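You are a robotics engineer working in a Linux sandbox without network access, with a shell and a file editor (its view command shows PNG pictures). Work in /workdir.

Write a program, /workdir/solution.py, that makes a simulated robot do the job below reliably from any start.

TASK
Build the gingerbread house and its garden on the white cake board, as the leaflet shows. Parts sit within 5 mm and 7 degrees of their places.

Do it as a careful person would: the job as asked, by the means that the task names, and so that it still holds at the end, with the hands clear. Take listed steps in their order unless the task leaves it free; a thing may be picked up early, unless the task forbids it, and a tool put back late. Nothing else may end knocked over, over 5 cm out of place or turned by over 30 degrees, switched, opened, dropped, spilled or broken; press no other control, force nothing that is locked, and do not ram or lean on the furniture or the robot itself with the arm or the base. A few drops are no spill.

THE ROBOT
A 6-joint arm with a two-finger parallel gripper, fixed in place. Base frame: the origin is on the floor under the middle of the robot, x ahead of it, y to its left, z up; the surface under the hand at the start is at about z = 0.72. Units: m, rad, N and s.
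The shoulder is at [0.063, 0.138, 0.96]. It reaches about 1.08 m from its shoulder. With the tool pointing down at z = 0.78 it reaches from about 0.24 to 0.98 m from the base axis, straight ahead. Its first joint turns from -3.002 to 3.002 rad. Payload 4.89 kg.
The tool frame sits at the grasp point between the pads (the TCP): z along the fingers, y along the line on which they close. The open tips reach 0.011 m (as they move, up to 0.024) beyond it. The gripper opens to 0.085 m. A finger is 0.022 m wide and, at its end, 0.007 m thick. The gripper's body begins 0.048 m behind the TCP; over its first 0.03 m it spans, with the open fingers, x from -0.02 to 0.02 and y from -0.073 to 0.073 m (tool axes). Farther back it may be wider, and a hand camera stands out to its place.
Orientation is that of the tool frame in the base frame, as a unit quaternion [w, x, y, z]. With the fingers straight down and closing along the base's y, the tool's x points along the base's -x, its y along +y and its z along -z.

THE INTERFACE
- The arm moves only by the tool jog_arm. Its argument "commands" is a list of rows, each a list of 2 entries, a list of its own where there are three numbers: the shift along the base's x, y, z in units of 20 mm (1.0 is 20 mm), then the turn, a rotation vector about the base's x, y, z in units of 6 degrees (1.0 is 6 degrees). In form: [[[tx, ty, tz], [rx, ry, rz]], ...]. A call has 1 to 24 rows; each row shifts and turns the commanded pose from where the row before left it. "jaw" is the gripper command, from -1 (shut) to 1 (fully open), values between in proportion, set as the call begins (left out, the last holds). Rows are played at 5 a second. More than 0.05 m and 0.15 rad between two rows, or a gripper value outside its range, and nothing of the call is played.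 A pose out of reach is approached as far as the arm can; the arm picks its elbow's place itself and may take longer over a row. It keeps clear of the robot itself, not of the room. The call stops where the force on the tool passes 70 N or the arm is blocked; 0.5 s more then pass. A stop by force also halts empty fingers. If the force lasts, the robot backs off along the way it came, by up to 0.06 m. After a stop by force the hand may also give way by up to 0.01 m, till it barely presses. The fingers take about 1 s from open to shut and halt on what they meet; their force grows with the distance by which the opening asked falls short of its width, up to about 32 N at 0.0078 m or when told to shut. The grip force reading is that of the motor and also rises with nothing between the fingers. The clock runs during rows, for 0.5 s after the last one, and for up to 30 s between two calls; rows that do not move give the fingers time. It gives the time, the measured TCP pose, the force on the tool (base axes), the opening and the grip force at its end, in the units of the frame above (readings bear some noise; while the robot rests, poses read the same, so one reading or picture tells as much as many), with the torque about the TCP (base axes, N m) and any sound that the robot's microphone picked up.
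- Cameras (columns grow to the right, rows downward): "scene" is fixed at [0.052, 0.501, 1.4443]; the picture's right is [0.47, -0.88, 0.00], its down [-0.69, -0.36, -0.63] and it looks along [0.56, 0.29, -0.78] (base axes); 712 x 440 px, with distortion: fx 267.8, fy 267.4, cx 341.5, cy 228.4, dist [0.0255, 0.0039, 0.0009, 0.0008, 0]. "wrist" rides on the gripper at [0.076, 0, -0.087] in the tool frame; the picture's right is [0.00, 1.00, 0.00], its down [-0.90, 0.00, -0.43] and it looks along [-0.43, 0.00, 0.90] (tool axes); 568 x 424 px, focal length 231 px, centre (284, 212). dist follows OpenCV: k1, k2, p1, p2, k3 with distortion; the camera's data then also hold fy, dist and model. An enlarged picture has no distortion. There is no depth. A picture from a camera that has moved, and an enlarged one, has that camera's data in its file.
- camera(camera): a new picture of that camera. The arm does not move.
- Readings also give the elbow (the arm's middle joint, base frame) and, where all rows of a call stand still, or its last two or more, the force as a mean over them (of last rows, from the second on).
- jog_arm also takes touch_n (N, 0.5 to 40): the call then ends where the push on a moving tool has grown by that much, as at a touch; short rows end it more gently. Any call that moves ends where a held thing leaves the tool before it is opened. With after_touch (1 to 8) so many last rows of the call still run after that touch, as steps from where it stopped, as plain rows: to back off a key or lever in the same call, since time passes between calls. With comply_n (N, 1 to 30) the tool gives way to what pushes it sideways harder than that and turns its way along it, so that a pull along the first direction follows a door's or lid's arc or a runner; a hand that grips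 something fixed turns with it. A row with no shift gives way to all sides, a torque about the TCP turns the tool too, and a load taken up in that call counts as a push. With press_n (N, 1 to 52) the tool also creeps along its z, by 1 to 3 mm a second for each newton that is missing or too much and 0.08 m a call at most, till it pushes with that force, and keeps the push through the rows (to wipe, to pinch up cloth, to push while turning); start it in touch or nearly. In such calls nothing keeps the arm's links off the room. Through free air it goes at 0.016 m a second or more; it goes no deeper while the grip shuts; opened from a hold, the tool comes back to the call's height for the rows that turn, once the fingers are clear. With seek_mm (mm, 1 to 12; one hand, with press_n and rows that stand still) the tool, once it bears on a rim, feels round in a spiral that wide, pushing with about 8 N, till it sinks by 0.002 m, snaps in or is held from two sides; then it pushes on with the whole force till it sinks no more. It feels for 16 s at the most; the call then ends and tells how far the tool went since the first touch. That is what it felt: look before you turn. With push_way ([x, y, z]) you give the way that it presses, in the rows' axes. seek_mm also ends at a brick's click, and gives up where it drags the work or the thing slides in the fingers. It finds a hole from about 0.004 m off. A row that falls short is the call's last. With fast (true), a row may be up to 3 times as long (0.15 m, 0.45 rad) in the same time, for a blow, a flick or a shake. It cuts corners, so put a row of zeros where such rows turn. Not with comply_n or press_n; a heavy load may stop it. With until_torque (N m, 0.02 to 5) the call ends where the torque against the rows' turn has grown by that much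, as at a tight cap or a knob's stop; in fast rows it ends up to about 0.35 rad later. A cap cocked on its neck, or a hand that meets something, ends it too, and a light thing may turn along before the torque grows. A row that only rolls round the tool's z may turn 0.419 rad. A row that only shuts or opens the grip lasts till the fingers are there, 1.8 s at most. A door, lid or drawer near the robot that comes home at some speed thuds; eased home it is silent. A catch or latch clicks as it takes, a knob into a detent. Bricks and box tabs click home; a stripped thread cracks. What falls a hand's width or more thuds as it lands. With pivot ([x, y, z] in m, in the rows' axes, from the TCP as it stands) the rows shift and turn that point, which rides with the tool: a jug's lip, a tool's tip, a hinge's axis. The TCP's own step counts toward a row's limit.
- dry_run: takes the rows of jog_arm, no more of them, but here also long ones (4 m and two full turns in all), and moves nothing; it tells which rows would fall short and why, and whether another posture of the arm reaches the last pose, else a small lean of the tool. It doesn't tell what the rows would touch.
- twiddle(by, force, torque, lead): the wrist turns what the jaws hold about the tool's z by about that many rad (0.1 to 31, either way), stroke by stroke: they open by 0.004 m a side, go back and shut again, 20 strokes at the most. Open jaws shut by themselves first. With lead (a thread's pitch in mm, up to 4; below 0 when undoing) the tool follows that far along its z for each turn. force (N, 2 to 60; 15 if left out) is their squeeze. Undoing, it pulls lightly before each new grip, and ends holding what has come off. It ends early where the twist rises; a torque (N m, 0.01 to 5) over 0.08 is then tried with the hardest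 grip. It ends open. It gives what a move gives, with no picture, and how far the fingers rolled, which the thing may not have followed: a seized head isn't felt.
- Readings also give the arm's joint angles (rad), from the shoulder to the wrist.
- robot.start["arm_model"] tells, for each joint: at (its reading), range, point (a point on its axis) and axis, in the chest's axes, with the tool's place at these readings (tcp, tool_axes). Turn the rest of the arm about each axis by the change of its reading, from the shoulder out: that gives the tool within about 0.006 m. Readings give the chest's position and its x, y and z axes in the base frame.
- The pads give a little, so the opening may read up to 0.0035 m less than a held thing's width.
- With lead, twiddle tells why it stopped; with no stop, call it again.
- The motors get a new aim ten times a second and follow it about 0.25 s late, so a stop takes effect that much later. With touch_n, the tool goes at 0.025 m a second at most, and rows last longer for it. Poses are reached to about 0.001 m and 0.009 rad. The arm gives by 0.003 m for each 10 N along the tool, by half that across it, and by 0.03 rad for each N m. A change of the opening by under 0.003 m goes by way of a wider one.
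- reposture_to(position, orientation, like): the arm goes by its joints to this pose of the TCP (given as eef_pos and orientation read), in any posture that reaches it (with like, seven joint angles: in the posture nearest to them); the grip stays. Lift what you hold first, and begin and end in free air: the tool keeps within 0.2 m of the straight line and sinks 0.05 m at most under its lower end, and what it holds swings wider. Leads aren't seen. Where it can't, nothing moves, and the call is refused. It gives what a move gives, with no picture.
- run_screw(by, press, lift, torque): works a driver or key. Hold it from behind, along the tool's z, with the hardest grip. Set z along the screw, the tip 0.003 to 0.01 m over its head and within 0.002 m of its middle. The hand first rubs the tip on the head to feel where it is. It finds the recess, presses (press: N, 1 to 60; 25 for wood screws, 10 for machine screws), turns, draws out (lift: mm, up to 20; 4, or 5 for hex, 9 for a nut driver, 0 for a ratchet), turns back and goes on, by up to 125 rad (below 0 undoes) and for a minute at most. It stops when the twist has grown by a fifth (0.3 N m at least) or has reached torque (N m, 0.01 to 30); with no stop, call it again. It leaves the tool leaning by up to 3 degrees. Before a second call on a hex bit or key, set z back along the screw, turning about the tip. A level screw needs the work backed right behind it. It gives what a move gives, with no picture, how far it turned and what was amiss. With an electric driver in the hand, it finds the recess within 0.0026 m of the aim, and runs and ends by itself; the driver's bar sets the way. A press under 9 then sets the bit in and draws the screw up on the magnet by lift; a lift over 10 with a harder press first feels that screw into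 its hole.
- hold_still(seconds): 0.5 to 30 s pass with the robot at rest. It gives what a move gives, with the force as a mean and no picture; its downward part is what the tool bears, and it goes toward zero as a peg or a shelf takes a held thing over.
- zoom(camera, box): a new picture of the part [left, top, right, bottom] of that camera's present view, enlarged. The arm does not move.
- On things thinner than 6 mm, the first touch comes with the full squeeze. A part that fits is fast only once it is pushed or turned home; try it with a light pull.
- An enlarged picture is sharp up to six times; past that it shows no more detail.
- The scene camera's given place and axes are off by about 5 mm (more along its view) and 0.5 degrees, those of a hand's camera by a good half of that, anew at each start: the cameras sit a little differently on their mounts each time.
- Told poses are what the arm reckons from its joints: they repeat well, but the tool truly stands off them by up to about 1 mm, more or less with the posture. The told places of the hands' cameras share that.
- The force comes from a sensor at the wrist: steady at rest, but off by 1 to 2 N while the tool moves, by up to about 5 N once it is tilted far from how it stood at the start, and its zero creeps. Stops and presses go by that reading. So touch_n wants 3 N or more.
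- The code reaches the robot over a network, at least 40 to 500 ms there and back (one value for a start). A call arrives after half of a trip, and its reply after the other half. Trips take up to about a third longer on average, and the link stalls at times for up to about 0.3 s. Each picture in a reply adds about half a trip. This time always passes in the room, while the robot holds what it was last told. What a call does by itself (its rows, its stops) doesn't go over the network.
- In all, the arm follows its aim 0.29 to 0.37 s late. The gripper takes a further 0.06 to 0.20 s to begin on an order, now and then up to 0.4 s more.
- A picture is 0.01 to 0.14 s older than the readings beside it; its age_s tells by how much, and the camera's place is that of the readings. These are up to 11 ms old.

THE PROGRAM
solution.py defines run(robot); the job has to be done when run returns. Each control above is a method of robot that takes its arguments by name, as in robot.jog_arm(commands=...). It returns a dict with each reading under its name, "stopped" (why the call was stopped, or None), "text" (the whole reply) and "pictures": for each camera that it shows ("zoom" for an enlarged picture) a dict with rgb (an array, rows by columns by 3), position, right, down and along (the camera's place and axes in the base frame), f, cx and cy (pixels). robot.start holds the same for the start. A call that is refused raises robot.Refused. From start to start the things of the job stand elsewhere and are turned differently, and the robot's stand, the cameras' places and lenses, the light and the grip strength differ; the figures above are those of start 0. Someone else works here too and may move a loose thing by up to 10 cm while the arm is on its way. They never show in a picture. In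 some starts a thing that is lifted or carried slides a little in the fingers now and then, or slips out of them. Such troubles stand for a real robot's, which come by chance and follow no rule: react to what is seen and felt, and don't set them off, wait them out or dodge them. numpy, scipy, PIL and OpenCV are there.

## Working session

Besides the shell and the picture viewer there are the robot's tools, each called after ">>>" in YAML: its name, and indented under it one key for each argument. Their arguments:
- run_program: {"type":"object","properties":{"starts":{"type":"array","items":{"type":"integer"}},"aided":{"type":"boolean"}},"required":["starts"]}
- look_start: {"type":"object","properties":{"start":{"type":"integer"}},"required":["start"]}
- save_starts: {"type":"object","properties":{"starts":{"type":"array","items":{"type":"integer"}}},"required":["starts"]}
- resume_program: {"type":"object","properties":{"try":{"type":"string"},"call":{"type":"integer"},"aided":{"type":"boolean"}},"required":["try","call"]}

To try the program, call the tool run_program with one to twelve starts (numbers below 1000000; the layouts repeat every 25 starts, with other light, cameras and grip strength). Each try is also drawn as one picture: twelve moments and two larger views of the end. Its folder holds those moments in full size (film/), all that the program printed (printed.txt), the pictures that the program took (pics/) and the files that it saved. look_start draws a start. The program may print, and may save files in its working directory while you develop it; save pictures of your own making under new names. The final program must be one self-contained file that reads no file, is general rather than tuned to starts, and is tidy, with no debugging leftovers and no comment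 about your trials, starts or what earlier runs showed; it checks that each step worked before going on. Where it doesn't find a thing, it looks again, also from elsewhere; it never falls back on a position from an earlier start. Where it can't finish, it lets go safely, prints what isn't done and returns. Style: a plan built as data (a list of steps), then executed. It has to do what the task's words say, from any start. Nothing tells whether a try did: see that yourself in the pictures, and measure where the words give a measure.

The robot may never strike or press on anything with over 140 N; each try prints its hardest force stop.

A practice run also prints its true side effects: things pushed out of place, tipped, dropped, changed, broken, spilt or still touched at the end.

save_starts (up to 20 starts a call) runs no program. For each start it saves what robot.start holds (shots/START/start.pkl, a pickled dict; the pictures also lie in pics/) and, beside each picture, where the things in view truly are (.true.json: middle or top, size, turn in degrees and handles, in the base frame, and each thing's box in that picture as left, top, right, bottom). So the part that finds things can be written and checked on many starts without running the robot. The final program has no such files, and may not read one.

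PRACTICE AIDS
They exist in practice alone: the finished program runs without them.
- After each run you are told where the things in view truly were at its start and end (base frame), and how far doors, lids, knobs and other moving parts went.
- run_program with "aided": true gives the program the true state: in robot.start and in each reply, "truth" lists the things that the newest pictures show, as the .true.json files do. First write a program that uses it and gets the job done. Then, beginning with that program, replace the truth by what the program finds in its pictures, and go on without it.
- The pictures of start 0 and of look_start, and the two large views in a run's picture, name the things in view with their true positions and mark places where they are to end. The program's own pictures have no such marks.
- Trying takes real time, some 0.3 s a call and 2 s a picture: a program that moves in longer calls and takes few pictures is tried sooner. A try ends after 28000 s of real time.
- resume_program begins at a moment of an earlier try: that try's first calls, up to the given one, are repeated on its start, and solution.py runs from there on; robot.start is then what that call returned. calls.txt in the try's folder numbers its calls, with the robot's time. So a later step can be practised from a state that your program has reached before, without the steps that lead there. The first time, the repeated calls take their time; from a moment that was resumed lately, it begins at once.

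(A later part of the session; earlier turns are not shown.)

```bash
cd /workdir; cat src/c_vision.py src/d_arm.py
```

```text
# ---------------------------------------------------------------- pictures

# Where each material lies in the plane of log(red / green), log(blue / green), with the cake board at 0, 0.
TINTS = {
    "brown": [(0.27, -0.21), (0.62, -0.21), (1.15, -0.6), (1.0, -1.1), (0.66, -0.93)],
    "green": [(-0.1, -0.22), (-0.5, -0.1), (-1.4, -0.6), (-0.8, -1.4), (0.0, -0.8)],
    "red": [(0.72, 0.04), (2.6, 0.35), (2.6, -0.9), (1.2, -0.5), (0.72, -0.22)],
    "pink": [(0.56, 0.07), (1.6, 0.22), (1.6, 0.9), (0.5, 0.33)],
    "purple": [(0.05, 0.3), (0.38, 0.28), (1.3, 1.0), (0.5, 1.7)],
    "orange": [(0.45, -0.8), (0.68, -0.72), (1.3, -1.1), (1.3, -2.6), (0.55, -2.6)],
    "yellow": [(0.0, -0.7), (0.3, -0.75), (0.44, -0.95), (0.54, -2.6), (0.0, -2.6)],
    "mat": [(0.12, 0.14), (0.12, -0.05), (0.35, -0.19), (0.55, -0.15), (0.52, 0.2)],
}
TINT_STEP, TINT_CELLS = 0.01, 600
COVERED, ALIKE = 1, 2       # bits of a mask: something is in front; something of the same colour is behind


def tint_table(polygon):
    """How far inside the polygon each tint lies; below 0 outside."""
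    inside = np.zeros((TINT_CELLS, TINT_CELLS), np.uint8)
    cv2.fillPoly(inside, [np.round(np.array(polygon) / TINT_STEP + TINT_CELLS / 2).astype(np.int32)], 1)
    depth = cv2.distanceTransform(inside, cv2.DIST_L2, 3) - cv2.distanceTransform(1 - inside, cv2.DIST_L2, 3)
    return depth * TINT_STEP


TINT_TABLES = {name: tint_table(polygon) for name, polygon in TINTS.items()}


def tint_of(rgb):
    logs = np.log(np.maximum(rgb, 0) + 3)
    return logs[..., [0, 2]] - logs[..., 1:2]


def softly(values, width):
    return 0.5 + 0.5 * np.tanh(values / width)


class Lens:
    """What has been learnt about the hand camera: its told mount on the tool, its true seat on that, its white."""

    def __init__(self):
        self.mount, self.seat, self.sightings = CAMERA, np.eye(4), 0
        self.white = np.array([-0.1, 0.1])

    def note_mount(self, mount):
        self.sightings += 1
        self.mount = nudged(self.mount, offset(self.mount, mount) / self.sightings)

    def kinship(self, rgb, colour):
        """How far inside a material's range of tints each colour lies."""
        cells = np.clip((tint_of(rgb) - self.white) / TINT_STEP + TINT_CELLS / 2 + 0.5, 0, TINT_CELLS - 1).astype(int)
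        return TINT_TABLES[colour][cells[..., 1], cells[..., 0]]


class View:
    """One picture of the hand camera."""

    def __init__(self, picture, lens, opening):
        self.lens, self.f, self.centre = lens, picture["f"], np.array([picture["cx"], picture["cy"]])
        axes = np.column_stack([picture[name] for name in ("right", "down", "along")])
        self.told = frame(Rotation.from_matrix(axes).as_matrix(), picture["position"])
        self.rgb = picture["rgb"].astype(np.float32)
        self.size = np.array(self.rgb.shape[1::-1])
        self.hand = self.hand_mask(opening)

    @property
    def pose(self):
        return self.told @ self.lens.seat

    @property
    def tool(self):
        return self.told @ inverse(self.lens.mount)

    def pixels(self, seen):
        return self.centre + self.f * seen[..., :2] / np.maximum(seen[..., 2:], 5 * MM)

    def project(self, points):
        return self.pixels(carry(inverse(self.pose), points))

    def scale(self, point):
        """Pixels to the metre at that point."""
        return self.f / max(carry(inverse(self.pose), point)[2], 0.02)

    def rays(self, pixels):
        return np.concatenate([(pixels - self.centre) / self.f, np.ones(np.shape(pixels)[:-1] + (1,))], -1) @ self.pose[:3, :3].T

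    def on_plane(self, pixels, z):
        rays, eye = self.rays(pixels), self.pose[:3, 3]
        return eye + rays * (z - eye[2]) / np.minimum(rays[..., 2:], -0.02)

    def blank(self):
        return np.zeros(self.rgb.shape[:2], np.uint8)

    def hand_mask(self, opening):
        mask = self.blank()
        balls = gripper_balls(opening)
        seen = carry(inverse(self.lens.mount @ self.lens.seat), balls[:, :3])
        angles = np.arange(8) * np.pi / 4
        for middle, radius in zip(seen, balls[:, 3] * 1.15 + 0.7 * MM):
            if middle[2] > radius + 10 * MM:
                side = unit(np.cross(middle, [0, 1, 0]))
                ring = np.outer(np.cos(angles), side) + np.outer(np.sin(angles), unit(np.cross(middle, side)))
                cv2.fillConvexPoly(mask, np.clip(self.pixels(middle + radius * ring), -4000, 4000).astype(np.int32), 1)
        return mask

    def read(self, image, pixels, outside=0):
        """The image's values at a grid of pixel places."""
        places = (pixels - 0.5).astype(np.float32)
        return cv2.remap(image, places[..., 0], places[..., 1], cv2.INTER_LINEAR, borderValue=outside)

    def at(self, mask, pixels, outside=1):
        inside = ((pixels >= 0) & (pixels < self.size)).all(-1)
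        cells = np.clip(pixels, 0, self.size - 1).astype(int)
        return np.where(inside, mask[cells[..., 1], cells[..., 0]], outside)

    def holds(self, point):
        return carry(inverse(self.pose), point)[2] > 0.03 and self.at(self.blank(), self.project(point)) == 0

    def shows(self, colour, scale):
        """How surely each pixel has that colour, bridging lines of icing. Pale, white and dark are matters of degree."""
        smooth = cv2.GaussianBlur(self.rgb, (0, 0), max(0.7, 0.4 * MM * scale))
        if colour == "pale":
            return np.clip(1 + (tint_of(smooth)[..., 1] - self.lens.white[1]) / 0.8, 0, 1).astype(np.float32)
        if colour == "white":
            light = np.log(smooth[..., 1] + smooth[..., 2] + 10)
            return 0.5 + 0.6 * (light - np.median(light[self.hand == 0]))
        bridge = np.ones((2 * int((7 if colour == "dark" else 2.5) * MM * scale) + 3,) * 2, np.uint8)
        if colour == "dark":
            light = np.log(smooth.mean(2) + 5)
            return np.clip(cv2.morphologyEx(light, cv2.MORPH_BLACKHAT, bridge) / 0.5, 0, 1)
        likeness = softly(self.lens.kinship(smooth, colour), 0.055).astype(np.float32)
        if colour == "brown":
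            likeness *= np.clip((tint_of(smooth)[..., 0] - self.lens.white[0]) / 0.55, 0, 1.1) ** 1.5
        return cv2.morphologyEx(likeness, cv2.MORPH_CLOSE, bridge) if colour in ("brown", "green") else likeness

    def silhouette(self, solids, pose, mask=None):
        mask = self.blank() if mask is None else mask
        local = inverse(self.pose) @ pose
        for solid in solids:
            seen = carry(local, solid.points)
            if seen[:, 2].min() > 10 * MM:
                solid.paint(mask, self.pixels(seen), inverse(local)[:3, 3])
        return mask


# ---------------------------------------------------------------- fitting shapes to pictures

@dataclass
class Marks:
    """Points of a shape's outline, and where a picture has that outline."""
    view: View
    points: np.ndarray
    normals: np.ndarray
    found: np.ndarray
    weights: np.ndarray

    def errors(self, pose):
        return ((self.view.project(carry(pose, self.points)) - self.found) * self.normals).sum(1)


def spread(view, pose, starts, ends, gap=5.0):
    """Points along edges, a few pixels apart, with their pixels and the edges' normals in the picture."""
    run = view.project(carry(pose, ends)) - view.project(carry(pose, starts))
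    length = np.minimum(np.linalg.norm(run, axis=1), 2000)
    counts = np.where(length > 0.7, np.maximum(length // gap, 1), 0).astype(int)
    edge = np.repeat(np.arange(len(counts)), counts)
    share = (np.arange(len(edge)) - (np.cumsum(counts) - counts)[edge] + 0.5) / counts[edge]
    points = starts[edge] + share[:, None] * (ends - starts)[edge]
    return points, view.project(carry(pose, points)), unit(run[edge][:, ::-1] * [-1, 1])


def find_edges(view, points, pixels, normals, reach, judge):
    """Along each normal, the sharpest step that judge(inside, outside) takes for the one sought."""
    if not len(points):
        return Marks(view, points, normals, pixels, np.zeros(0))
    side = 5
    steps = 0.5 * np.arange(-int(2 * reach) - 2 * side, int(2 * reach) + 2 * side + 1)
    places = pixels[:, None] + normals[:, None] * steps[None, :, None]
    across = normals[:, None, ::-1] * [-1, 1]
    profile = sum(view.read(view.rgb, places + k * across) for k in (-1.0, 0.0, 1.0)) / 3
    smooth = gaussian_filter1d(profile, 1.6, axis=1)
    trust = judge(smooth[:, :-2 * side], smooth[:, 2 * side:])
    slope = np.linalg.norm(gaussian_filter1d(profile, 1.6, axis=1, order=1), axis=2)[:, side:-side]
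    steps = steps[side:-side]
    peaks = (slope >= np.roll(slope, 1, 1)) & (slope > np.roll(slope, -1, 1)) & (abs(steps) <= reach)
    contrast = slope / (smooth[:, side:-side].mean(2) + 10)
    score = peaks * trust * np.sqrt(contrast) * (1 - 0.5 * (steps / (reach + side)) ** 2)
    row, best = np.arange(len(points)), np.clip(score.argmax(1), 1, len(steps) - 2)
    before, top, after = slope[row, best - 1], slope[row, best], slope[row, best + 1]
    place = steps[best] + 0.25 * np.clip((before - after) / np.minimum(before - 2 * top + after, -1e-6), -1, 1)
    weights = (score[row, best] > 0) * trust[row, best] * np.clip(contrast[row, best] / 0.015, 0, 1)
    return Marks(view, points, normals, pixels + normals * place[:, None], weights * (weights > 0.15))


def colour_judge(lens, colour):
    """A measure of whether an edge has that colour inside and another outside."""
    def judge(inside, outside):
        if colour == "white":
            greyer = np.linalg.norm(tint_of(outside) - lens.white, axis=-1) - np.linalg.norm(tint_of(inside) - lens.white, axis=-1)
            return np.maximum(np.clip(greyer / 0.12, 0, 1), darker_inside(outside, inside))
        within, without = lens.kinship(inside, colour), lens.kinship(outside, colour)
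        apart = (np.minimum(within, 0.07) - without) / 0.1
        if colour == "brown":
            apart = np.maximum(apart, (tint_of(inside) - tint_of(outside))[..., 0] / 0.15 - 0.3)
        return np.clip(apart, 0, 1) * softly(within + 0.08, 0.04)
    return judge


def darker_inside(inside, outside):
    return np.clip((np.log((outside.mean(-1) + 5) / (inside.mean(-1) + 5)) - 0.03) / 0.1, 0, 1)


def any_step(inside, outside):
    tinted = np.clip(np.linalg.norm(tint_of(inside) - tint_of(outside), axis=-1) / 0.15 - 0.2, 0, 1)
    return np.maximum(tinted, np.maximum(darker_inside(inside, outside), darker_inside(outside, inside)))


def nearer(trimming, body, eye):
    """Whether an eye is on the trimming's side of the body."""
    return (eye - trimming.points.mean(0))[2] * (trimming.points.mean(0) - body.points.mean(0))[2] > 0


def unhidden(view, hidden, pixels, normals):
    margin = ((pixels > 4) & (pixels < view.size - 4)).all(1)
    return margin & ~np.any([view.at(hidden, pixels + k * normals) for k in (-3, 0, 3)], 0)


def outline_marks(view, solids, pose, reach, hidden, floor=-np.inf):
    """Marks on the outlines of solids (a body and its trimmings), but for what is hidden or lower than floor."""
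    eye, marks = carry(inverse(pose), view.pose[:3, 3]), []
    whole, trimmings = view.silhouette(solids, pose), view.silhouette(solids[1:], pose)
    for solid in (solid for solid in solids if solid.colour):
        points, pixels, normals = spread(view, pose, *solid.rim(eye))
        keep, judge = carry(pose, points)[:, 2] > floor, colour_judge(view.lens, solid.colour)
        free = view.at(whole, pixels + 2 * normals) == 0
        if solid is solids[0]:
            keep &= unhidden(view, hidden, pixels, normals) & free & (view.at(trimmings, pixels - 2 * normals) == 0)
        else:
            keep &= unhidden(view, hidden & COVERED, pixels, normals) & (free | nearer(solid, solids[0], eye))
            judge = any_step if solid.colour == "white" else judge
        marks.append(find_edges(view, points[keep], pixels[keep], normals[keep], reach, judge))
    return marks


def board_marks(view, pose, reach, hidden):
    """Marks on the rims of the cake board's slots, holes and wells."""
    rims = [np.c_[rim, np.zeros(len(rim))] * MM for rim in SLOTS + HOLES + WELLS]
    points, pixels, normals = spread(view, pose, np.vstack(rims), np.vstack([np.roll(rim, -1, 0) for rim in rims]))
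    keep = unhidden(view, hidden, pixels, normals)
    return [find_edges(view, points[keep], pixels[keep], normals[keep], reach, darker_inside)]


@dataclass
class Fit:
    pose: np.ndarray
    sought: int         # outline points that should show
    count: int          # those found in place
    fill: float = 0.0   # how much of the body shows in the right colour

    @property
    def share(self):
        return self.count / max(self.sought, 1)

    @property
    def merit(self):
        return self.share * self.fill * self.count / (self.count + 4)

    def good(self, share=0.5, count=15):
        return self.share >= share and self.count >= count


def fit(pose, views, marker, slack, reaches, about):
    """Moves a pose till the marks of marker(view, pose, reach in pixels) lie on its outline.

    slack says how far it is likely to be off, in shifts and turns in the axes of about; reaches (m) narrow the search.
    """
    start, step, weight = pose, np.zeros(6), 1 / np.asarray(slack, float) ** 2
    axes, marks = about[:3, :3], []
    scales = {view: view.scale(about[:3, 3]) for view in views}
    for reach in reaches:
        marks = [m for view in views for m in marker(view, pose, float(np.clip(reach * scales[view], 2, 45)))]
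        for _ in range(4):
            normal, pull = np.diag(weight), -weight * step
            for m in marks:
                camera, world = m.view.pose, carry(pose, m.points)
                seen = carry(inverse(camera), world)
                slope = np.c_[m.normals, -(m.normals * seen[:, :2]).sum(1) / seen[:, 2]] * m.view.f / seen[:, 2:]
                slope = slope @ camera[:3, :3].T
                rows = np.c_[slope @ axes, np.cross(world - carry(about, step[:3]), slope) @ axes]
                errors, width = m.errors(pose), max(0.7, reach * scales[m.view] / 3)
                trust = m.weights / (1 + (errors / width) ** 2) ** 2 / (4 + width ** 2)
                normal = normal + rows.T @ (rows * trust[:, None])
                pull = pull - rows.T @ (errors * trust)
            step = step + np.linalg.solve(normal, pull)
            pose = nudged(about, step) @ inverse(about) @ start
    close = [(m.weights > 0) & (abs(m.errors(pose)) < max(1.2, 0.45 * MM * scales[m.view])) for m in marks]
    close = np.concatenate(close + [np.zeros(0, bool)])
    return Fit(pose, len(close), int(close.sum()))


def slack_of(shifts, turns):
    """Six slacks from millimetres and degrees."""
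    return np.r_[np.broadcast_to(shifts, 3) * MM, np.broadcast_to(turns, 3) * DEG]


def fit_shape(shape, pose, views, slack, reaches, hidden=None, floor=-np.inf, about=None):
    def marker(view, trial, reach):
        return outline_marks(view, shape.solids, trial, reach, hidden[view] if hidden else view.hand, floor)
    about = frame(origin=carry(pose, shape.middle)) if about is None else about
    return fit(pose, views, marker, slack, np.array(reaches) * MM, about)


def fit_board(pose, views, slack, reaches, hidden=None):
    def marker(view, trial, reach):
        return board_marks(view, trial, reach, hidden[view] if hidden else view.hand)
    return fit(pose, views, marker, slack, np.array(reaches) * MM, pose)


# ---------------------------------------------------------------- moving

def step_between(start, end):
    """The shift and the turn from one pose to another, in the base's axes."""
    return np.r_[end[:3, 3] - start[:3, 3], Rotation.from_matrix(end[:3, :3] @ start[:3, :3].T).as_rotvec()]


def stepped(pose, step):
    return frame(turn(*step[3:])[:3, :3] @ pose[:3, :3], pose[:3, 3] + step[:3])


def line(start, end, stride=0.04, twist=0.12):
    """Poses on the straight way, the start left out."""
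    step = step_between(start, end)
    count = int(max(np.linalg.norm(step[:3]) / stride, np.linalg.norm(step[3:]) / twist) * 0.999) + 1
    return [stepped(start, step * k / count) for k in range(1, count + 1)]


def sweep(start, end, stride=0.04, twist=0.12):
    """Poses on the way that turns all joints evenly, the start left out."""
    first, last = joints_for(start), joints_for(end)
    if first is None or last is None:
        return line(start, end, stride, twist)
    count = len(line(start, end, stride, twist))
    while True:
        poses = [skeleton(joints)[0] for joints in np.linspace(first, last, count + 1)]
        steps = np.array([step_between(a, b) for a, b in zip(poses, poses[1:])])
        over = max(np.linalg.norm(steps[:, :3], axis=1).max() / stride, np.linalg.norm(steps[:, 3:], axis=1).max() / twist)
        if over <= 1:
            return poses[1:]
        count = int(count * over) + 1


class Arm:
    """The robot, with the pose that it was last told to take (aim) and its last readings."""

    def __init__(self, robot):
        self.robot, self.lens = robot, Lens()
        self.note(robot.start)
        self.aim = self.pose

    def note(self, reply):
        w, x, y, z = reply["orientation"]
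        self.pose = frame(Rotation.from_quat([x, y, z, w]).as_matrix(), reply["eef_pos"])
        self.opening, self.squeeze, self.reply = reply["opening"], reply["finger_force"], reply
        self.force, self.stopped = np.array(reply.get("mean force", reply["contact_force"])), reply["stopped"]
        self.crash = "crash" in reply["text"]

    def follow(self, poses, **options):
        """Goes through the poses; returns why it stopped short, or None."""
        for first in range(0, len(poses), 24):
            way = [self.aim] + poses[first:first + 24]
            steps = [step_between(a, b) for a, b in zip(way, way[1:])]
            rows = [[(step[:3] / 0.02).tolist(), (step[3:] / (6 * DEG)).tolist()] for step in steps]
            self.note(self.robot.jog_arm(commands=rows, **options))
            if self.stopped:
                self.aim = self.nearest_on(way) if "row's line" in self.stopped else self.pose
                return self.stopped
            self.aim = way[-1]
        return None

    def nearest_on(self, way):
        poses = [pose for a, b in zip(way, way[1:]) for pose in [a] + line(a, b, 0.1 * MM)]
        return min(poses, key=lambda pose: np.linalg.norm(pose[:3, 3] - self.pose[:3, 3]))

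    def go(self, pose, stride=0.04, twist=0.12, **options):
        return self.follow(line(self.aim, pose, stride, twist), **options)

    def trim(self):
        """At rest in free air: takes up a part of what lies between the aim and the measured pose."""
        self.aim = stepped(self.aim, 0.3 * step_between(self.aim, self.pose))

    def grip(self, opening):
        self.follow([self.aim], jaw=jaw_for(opening))

    def ready(self, opening):
        """Opens the empty fingers from fully shut: only then do they go on to an asked opening without scatter."""
        self.grip(0)
        self.grip(opening)

    def picture(self, points=None, margin=1.15):
        """A picture, enlarged so that it just holds those points."""
        if points is None:
            picture = self.robot.camera(camera="wrist")["pictures"]["wrist"]
        else:
            seen = carry(inverse(self.pose @ self.lens.mount @ self.lens.seat), points)
            pixels = np.clip(WIDE_SIZE / 2 + WIDE_FOCAL * seen[:, :2] / np.maximum(seen[:, 2:], 0.01), 0, WIDE_SIZE)
            half = WIDE_SIZE / 2 * np.clip((np.ptp(pixels, axis=0) / WIDE_SIZE).max() * margin, 1 / 6, 0.999)
            middle = np.clip((pixels.min(0) + pixels.max(0)) / 2, half + 0.01, WIDE_SIZE - half - 0.01)
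            picture = self.robot.zoom(camera="wrist", box=np.r_[middle - half, middle + half].tolist())["pictures"]["zoom"]
        view = View(picture, self.lens, self.opening)
        self.lens.note_mount(inverse(self.pose) @ view.told)
        self.pose = view.tool
        return view


def jaw_for(opening):
    return float(np.clip(2 * opening / FULL_OPENING - 1, -1, 1))


def looking(target, distance, bearing, dip):
    """The tool's pose at which the camera looks at a point, along that bearing and so far below the horizon."""
    along = np.cos(dip) * level(bearing) - np.sin(dip) * UP
    right = level(bearing + np.pi / 2)
    return frame(np.column_stack([right, np.cross(along, right), along]), target - distance * along) @ inverse(CAMERA)
```

```bash
cd /workdir; cat src/e_scene.py src/g_look.py
```

```text
# ---------------------------------------------------------------- what stands on the table

TABLE_TOP = 0.72


@dataclass(eq=False)
class Thing:
    shape: Shape
    pose: np.ndarray
    state: str = "loose"    # or "placed", "broken"

    @property
    def middle(self):
        return carry(self.pose, self.shape.body)

    @property
    def corners(self):
        return carry(self.pose, self.shape.corners)

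    @property
    def upright(self):
        return self.pose[2, 2] > 0.9

    @property
    def standing(self):
        """Whether it is a biscuit on its edge."""
        return self.shape.flat and self.upright

    def gaps_to(self, other):
        return cKDTree(carry(other.pose, other.shape.cloud)).query(carry(self.pose, self.shape.sketch))[0]


def slab_gaps(thing, points):
    """How far points are from the box round a thing's first solid."""
    corners = thing.shape.solids[0].points
    beyond = abs(carry(inverse(thing.pose), points) - thing.shape.body) - np.ptp(corners, axis=0) / 2
    return np.linalg.norm(np.maximum(beyond, 0), axis=-1) + np.minimum(beyond.max(-1), 0)


class Scene:
    """The table's height, the wall at its end, the boards and the leaflet (furniture), and the parts.

    Things that have not been found yet may stand up to clutter above the table.
    """

    def __init__(self):
        self.top, self.clutter, self.wall, self.furniture, self.parts = TABLE_TOP, LEAFLET.high, None, {}, []

    @property
    def board(self):
        return self.furniture[BOARD].pose

    @property
    def table(self):
        """A pose on the table under the cake board, with x along the row of boards and y away from the robot."""
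        ahead = heading(self.board[:3, 3] - AXIS)
        if MAT in self.furniture:
            ahead += wrapped(4 * (heading(self.furniture[MAT].pose[:3, 1]) - ahead)) / 4
        return shift(*self.board[:2, 3], self.top) @ turn(0, 0, ahead - np.pi / 2)

    def missing(self, shape):
        return KIT[shape] - sum(part.shape is shape for part in self.parts)

    def loose(self, shape):
        return [part for part in self.parts if part.shape is shape and part.state == "loose"]

    def admits(self, thing):
        """Whether such a part is missing, and no other is known to be where it is."""
        return self.missing(thing.shape) and all((thing.gaps_to(part) < 4 * MM).mean() < 0.25 for part in self.parts)

    def move_board(self, pose):
        for part in self.parts:
            if part.state == "placed":
                part.pose = pose @ inverse(self.board) @ part.pose
        self.furniture[BOARD] = Thing(BOARD, pose)

    def ground(self, points):
        """The height above the table of the surface under each point."""
        heights = np.zeros(np.shape(points)[:-1])
        for shape, thing in self.furniture.items():
            if shape is not LEAFLET:
                size = np.ptp(shape.solids[0].points, axis=0)
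                over = (abs(carry(inverse(thing.pose), points)[..., :2]) < size[:2] / 2).all(-1)
                heights = np.where(over, size[2], heights)
        return heights

    def hidden(self, view, but=None):
        """A mask of what the hand, the leaflet and the known parts cover; for one part, of what may mask it."""
        front, alike, margin = view.blank(), view.blank(), np.ones((5, 5), np.uint8)
        for thing in (thing for thing in self.parts if thing is not but):
            outline = view.silhouette(thing.shape.solids, thing.pose)
            front |= outline & in_front(view, thing, but) if but and outline.any() else outline
            if but and thing.shape.colour == but.shape.colour:
                alike |= outline
        mask = cv2.dilate(front, margin) * COVERED | cv2.dilate(alike, margin) * ALIKE | view.hand
        leaflet = self.furniture.get(LEAFLET)
        if leaflet and not (but and carry(inverse(leaflet.pose), but.middle)[1] < 0):
            mask |= view.silhouette(LEAFLET.solids, leaflet.pose)
        return mask


def in_front(view, thing, other):
    """A mask that holds the pixels at which a thing is nearer to the camera than another."""
    own, others = (carry(inverse(view.pose) @ each.pose, each.shape.cloud) for each in (thing, other))
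    pixels, mask = view.pixels(own), view.blank()
    beside = cKDTree(view.pixels(others)).query(pixels, 8)[1]
    radius = int(2.5 * MM * view.scale(thing.middle)) + 1
    for pixel in np.clip(pixels[own[:, 2] < others[beside, 2].min(1) + 2 * MM], -4000, 4000).astype(int):
        cv2.circle(mask, tuple(pixel), radius, 1, -1)
    return mask


class Obstacles:
    """Measures how much room the robot has among the things of a scene."""

    def __init__(self, scene, but=None):
        self.scene = scene
        clouds = [carry(part.pose, part.shape.cloud) for part in scene.parts if part is not but]
        clouds += [carry(thing.pose, cloud) for thing in scene.furniture.values() for cloud in thing.shape.clouds[1:]]
        self.tree = cKDTree(np.vstack(clouds + [np.zeros((1, 3))]))

    def gaps(self, points, limit=0.1):
        gaps = self.tree.query(points, distance_upper_bound=limit)[0]
        gaps = np.minimum(gaps, points[:, 2] - self.scene.top)
        for thing in self.scene.furniture.values():
            gaps = np.minimum(gaps, slab_gaps(thing, points) - (8 * MM if thing.shape is LEAFLET else 0))
        if self.scene.wall is not None:
            gaps = np.minimum(gaps, -carry(inverse(self.scene.wall), points)[:, 0] - 5 * MM)
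        return gaps

    def masked(self, thing, eye):
        """How much of a thing other things hide from an eye, from 0 to 1."""
        points = carry(thing.pose, thing.shape.sketch[:24])
        points = points[self.gaps(points, 0.01) > 3 * MM]
        rays = points[:, None] + unit(eye - points)[:, None] * np.arange(0.005, 0.15, 0.004)[:, None]
        return (self.gaps(rays.reshape(-1, 3), 0.01) < 2.5 * MM).reshape(rays.shape[:2]).any(1).sum() / max(len(points), 1)

    def room(self, tool, opening, load=None, floor=0.0):
        """The least gap round the robot at a pose, with a load (points in the tool's frame); -1 out of reach.

        All that is lower than floor above the table counts as taken.
        """
        joints = joints_for(tool)
        if joints is None:
            return -1.0
        hand, chain = hand_balls(round(opening, 3)), skeleton(joints)[1]
        if load is not None:
            hand = np.vstack([hand, np.c_[load, np.zeros(len(load))]])
        centres, small = carry(tool, hand[:, :3]), hand[:, 3] < 15 * MM
        forearm = np.linspace(chain[1], chain[2], 9)
        links = np.vstack([forearm, np.linspace(chain[2], chain[3], 4), np.linspace(chain[3], chain[4], 3)])
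        itself = np.linalg.norm(centres[~small, None] - forearm, axis=2).min(1) - hand[~small, 3] - 0.045
        column = np.linalg.norm(np.vstack([centres, chain[3:]])[:, :2] - AXIS[:2], axis=1) - 0.2
        return min((self.gaps(centres[small], 0.04) - hand[small, 3]).min(), itself.min(), column.min(),
                   (self.gaps(centres[~small]) - hand[~small, 3]).min(), self.gaps(links).min() - 0.06,
                   (centres[:, 2] - hand[:, 3]).min() - self.scene.top - max(floor, self.scene.clutter))

    def clear(self, poses, opening, load=None, margin=0.0, floor=0.0):
        return all(self.room(pose, opening, load, floor) > margin for pose in poses[::5] + poses)

    def lift_to_clear(self, shape, pose):
        """How far a part has to be raised from a pose to stand free of everything."""
        points = carry(pose, shape.cloud)
        lifts = np.arange(0.15, -MM, -MM)
        return next((lift for lift in lifts if self.gaps(points + lift * UP, 0.01).min() < 1.5 * MM), 0.0)

    def route(self, start, end, opening, load=None):
        """Poses that lead from start to end well clear of everything, over the top if need be; or None."""
        low = min(self.room(start, opening, load), self.room(end, opening, load), 0.014) - 2 * MM
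        near = np.linalg.norm(step_between(start, end) / slack_of(130, 40)) < 1
        if near and low > 4 * MM and self.clear(line(start, end, 0.01), opening, load, low):
            return line(start, end, 0.025)
        for height in np.arange(0.12, 0.42, 0.03):
            up, over = (raised(pose, self.scene.top + height) for pose in (start, end))
            if (self.clear(sweep(up, over, 0.015, 0.08), opening, load, 0.012, 0.07)
                    and self.clear(line(start, up, 0.01) + line(over, end, 0.01), opening, load, min(low, 4 * MM))):
                return ((line(start, up, 0.025) if up is not start else []) + sweep(up, over)
                        + (line(over, end, 0.025) if over is not end else []))
        return None


def raised(pose, height):
    """The pose lifted to a height, and drawn in as far as the arm's reach then demands."""
    if pose[2, 3] >= height:
        return pose
    inward = -level(heading(pose[:3, 3] - AXIS))
    options = [moved(pose, (height - pose[2, 3]) * UP + 0.02 * k * inward) for k in range(12)]
    return next((option for option in options if joints_for(option) is not None), options[0])


# ---------------------------------------------------------------- looking round

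def disc(middle, radius):
    return middle + np.c_[circle(radius, corners=8), np.zeros(8)]


class Surveyor:
    """Moves the hand about and keeps the scene up to date."""

    def __init__(self, robot):
        self.arm, self.scene = Arm(robot), Scene()
        self.fixed_camera, self.sweeps_left = robot.start["pictures"]["scene"], 4

    def travel(self, pose, load=None):
        route = Obstacles(self.scene).route(self.arm.aim, pose, self.arm.opening, load)
        if route is None:
            raise Trouble("no free way")
        if self.arm.follow(route):
            raise Trouble(self.arm.stopped)
        self.arm.trim()

    def look(self, point, radius=None, distance=0.4, bearing=None, dip=60 * DEG, thing=None):
        """A view of a point, enlarged to hold that radius: as nearly from the asked side as room and sight allow."""
        bearing = heading(point - AXIS) if bearing is None else bearing
        obstacles, others, options = Obstacles(self.scene), Obstacles(self.scene, thing), []
        for aside, steeper, farther in product((0, 20, -20, 45, -45, 75, -75, 110, -110), (0, -12, 12, 24), (1, 1.2, 1.5)):
            pose = looking(point, distance * farther, bearing + aside * DEG, dip + steeper * DEG)
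            cost = abs(aside) / 45 + abs(steeper) / 15 + (farther - 1) * 4
            if thing and joints_for(pose) is not None:
                cost += 6 * others.masked(thing, carry(pose, CAMERA[:3, 3]))
                cost += 3 * thing.standing * (1 - abs(level(bearing + aside * DEG) @ thing.pose[:3, 1]))
            options.append((cost, pose))
        for _, pose in sorted(options, key=lambda option: option[0]):
            if (min(obstacles.room(pose, opening, floor=0.05) for opening in (FULL_OPENING, self.arm.opening)) > 0.02
                    and obstacles.route(self.arm.aim, pose, self.arm.opening)):
                self.travel(pose)
                if self.arm.opening < FULL_OPENING - 5 * MM:
                    self.arm.grip(FULL_OPENING)
                if radius is None:
                    return self.arm.picture()
                return self.arm.picture(np.vstack([disc(point, radius), thing.corners if thing else point]))
        raise Trouble("no place to look from")

    def looks(self, *requests):
        """The views for those of the requests (arguments of look) that can be had."""
        views = []
        for request in requests:
            with suppress(Trouble):
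                views.append(self.look(*request))
        return views

    def first_sight_of_board(self):
        """Wide views, beginning where the fixed camera points, until one shows the cake board."""
        eye, along = np.array(self.fixed_camera["position"]), np.array(self.fixed_camera["along"])
        facing = heading(self.arm.pose[:3, 3] - AXIS)
        facing += np.clip(wrapped(heading(eye + along * (TABLE_TOP - eye[2]) / along[2] - AXIS) - facing), -30 * DEG, 30 * DEG)
        for aside, reach in ((0, 0.6), (20, 0.6), (-20, 0.6), (0, 0.75), (45, 0.6), (-35, 0.6), (75, 0.6)):
            point = AXIS + reach * level(facing + aside * DEG) + (TABLE_TOP + BOARD_THICK) * UP
            views = self.looks((point, None, 0.55, None, 65 * DEG))
            found = views and find_board(views, point, 0.5, np.arange(0, 360, 4) * DEG)
            if found:
                return found.pose
        raise Trouble("the cake board is not in sight")

    def survey(self):
        """Finds the cake board, calibrates the camera on it, and finds the furniture and the parts."""
        scene, lens = self.scene, self.arm.lens
        scene.move_board(self.first_sight_of_board())
        middle = scene.board[:3, 3]
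        ahead = heading(middle - AXIS)
        behind = frame(origin=middle) @ turn(0, 0, ahead - np.pi / 2)
        wide = self.looks(*[(carry(behind, (x, 0.16, 0)), None, 0.61, ahead, 52 * DEG) for x in (-0.2, 0, 0.2)])
        scene.move_board(fit_board(scene.board, wide, slack_of(5, (0.1, 0.1, 3)), (3, 1.5, 1)).pose)
        self.furnish(wide)
        scene.clutter = TRAY_THICK + GABLE.high + 0.01
        close = self.looks(*[(middle, 0.14, 0.28, ahead + aside * DEG, dip * DEG)
                             for aside, dip in ((60, 50), (30, 80), (0, 48), (-30, 80), (-60, 50))])
        sightings = {view: self.sight_board(view, {view: scene.hidden(view)}) for view in close}
        sightings = {view: found.pose for view, found in sightings.items() if found}
        if len(sightings) < 3:
            raise Trouble("the cake board does not show well enough")
        board = calibrate(lens, sightings)
        scene.move_board(frame(origin=board[:3, 3]) @ turn(0, 0, heading(board[:3, 0])))
        scene.top = board[2, 3] - BOARD_THICK
        self.furnish(wide)
        for x, bearing in ((-0.25, 10), (0.25, -10), (0, 0)):
            if len(scene.furniture) < 4 or scene.wall is None:
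                wide += self.looks((carry(behind, (x, 0.05, 0)), 0.33, 0.52, ahead + bearing * DEG, 65 * DEG))
                self.furnish(wide)
        self.find_parts()
        scene.clutter = 0.0

    def sight_board(self, view, hidden):
        """The cake board in one view, even if it has been moved; or None."""
        board, slack = self.scene.board, slack_of(4, (0.3, 0.3, 1.5))
        found = fit_board(board, [view], slack, (5, 3, 1.5, 0.7), hidden)
        if not found.good(0.7, 25):
            starts = [board @ shift(x * MM, y * MM, 0) @ turn(0, 0, yaw * DEG)
                      for x, y, yaw in product((-6, 0, 6), (-6, 0, 6), (-3, 0, 3))]
            found = max((fit_board(start, [view], slack, (3, 1.5, 0.7), hidden) for start in starts), key=lambda each: each.count)
        return found if found.good(0.55, 25) else find_board([view], board[:3, 3], 0.13, np.arange(0, 360, 3) * DEG, hidden)

    def furnish(self, views):
        """Finds the leaflet, the two parts boards and the wall in wide views."""
        scene = self.scene
        self.arm.lens.white = white_of(scene.board, views)
        scene.furniture = {BOARD: scene.furniture[BOARD]}
        hidden = {view: view.silhouette(BOARD.solids, scene.board, view.hand.copy()) for view in views}
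        for shape in (LEAFLET, MAT, RACK):
            thing = find_leaflet(scene, views) if shape is LEAFLET else find_tray(shape, scene, views, hidden)
            if thing:
                scene.furniture[shape] = thing
                for view in views:
                    view.silhouette(shape.solids, thing.pose, hidden[view])
        scene.wall = find_wall(scene, views, hidden) if MAT in scene.furniture else None

    def find_parts(self):
        scene, table = self.scene, self.scene.table
        ahead = heading(table[:3, 1])
        stations = [(-0.3, 0.0, 25, 52), (-0.3, 0.0, -12, 50), (0.0, -0.06, 0, 68), (0.25, -0.04, -10, 62),
                    (0.42, -0.04, -35, 62), (0.44, 0.2, -20, 56), (0.2, 0.2, 5, 60)]
        views = self.looks(*[(carry(table, (x, y, 0.02)), 0.2, 0.43, ahead + aside * DEG, dip * DEG) for x, y, aside, dip in stations])
        self.hunt(search(scene, views, table @ shift(0.05, 0.07, 0), (0.6, 0.36), 3 * MM, 0.6), KIT)

    def hunt(self, leads, shapes):
        """Looks closely at the leads, and then all over the table, till no part of those shapes is missing."""
        scene, tried = self.scene, []
        table = carry(scene.table, [(x, y, 0) for y in (-0.12, 0.06, 0.24) for x in (0.48, 0.3, 0.12, -0.06, -0.24, -0.42)])
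        queue = [(point, 0.08) for point in leads[:6]] + [(point, 0.14) for point in table if self.sweeps_left > 0]
        while queue and any(scene.missing(shape) for shape in shapes):
            point, radius = queue.pop(0)
            self.sweeps_left -= (radius > 0.1) / len(table)
            if radius < 0.1 and any(np.linalg.norm(point - other) < 0.03 for other in tried):
                continue
            tried += [point] * (radius < 0.1)
            queue = [(lead, 0.08) for lead in self.search_round(point, radius)[:2] if len(tried) < 14] + queue

    def search_round(self, point, radius):
        """Looks at a spot from two sides for missing parts; returns the doubtful finds."""
        point, ahead = np.r_[point[:2], self.scene.top + 0.02], heading(point - AXIS)
        views = self.looks(*[(point, radius, 0.16 + 1.2 * radius, ahead + aside * DEG, 55 * DEG) for aside in (30, -30)])
        return search(self.scene, views, patch_at(point, self.scene.top), (radius + 0.08,) * 2, 2.5 * MM, 0.52)

    def lose(self, thing):
        """Forgets where a part was and searches for it, first nearby."""
        self.scene.parts.remove(thing)
        self.hunt(self.search_round(thing.middle, 0.11 + thing.shape.radius / 2), [thing.shape])

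    def sight(self, thing, slack, least):
        """Looks at a part from one side, if need be from two more; returns the best fit and its view."""
        ahead, sightings = heading(thing.middle - AXIS), []
        for aside, dip in ((0, 50), (55, 62), (-55, 62)):
            view = self.look(thing.middle, thing.shape.radius + 0.035, 0.19 + thing.shape.radius / 2,
                             ahead + aside * DEG, dip * DEG, thing)
            found = refit(self.scene, thing, [view], slack, (5, 3, 1.5, 0.6), guesses=other_poses(thing))
            sightings.append((found, view))
            if found.merit > least or found.sought > 20 and found.fill < 0.3:
                break
        return max(sightings, key=lambda sighting: sighting[0].merit + 0.1 * sighting[0].fill)
```

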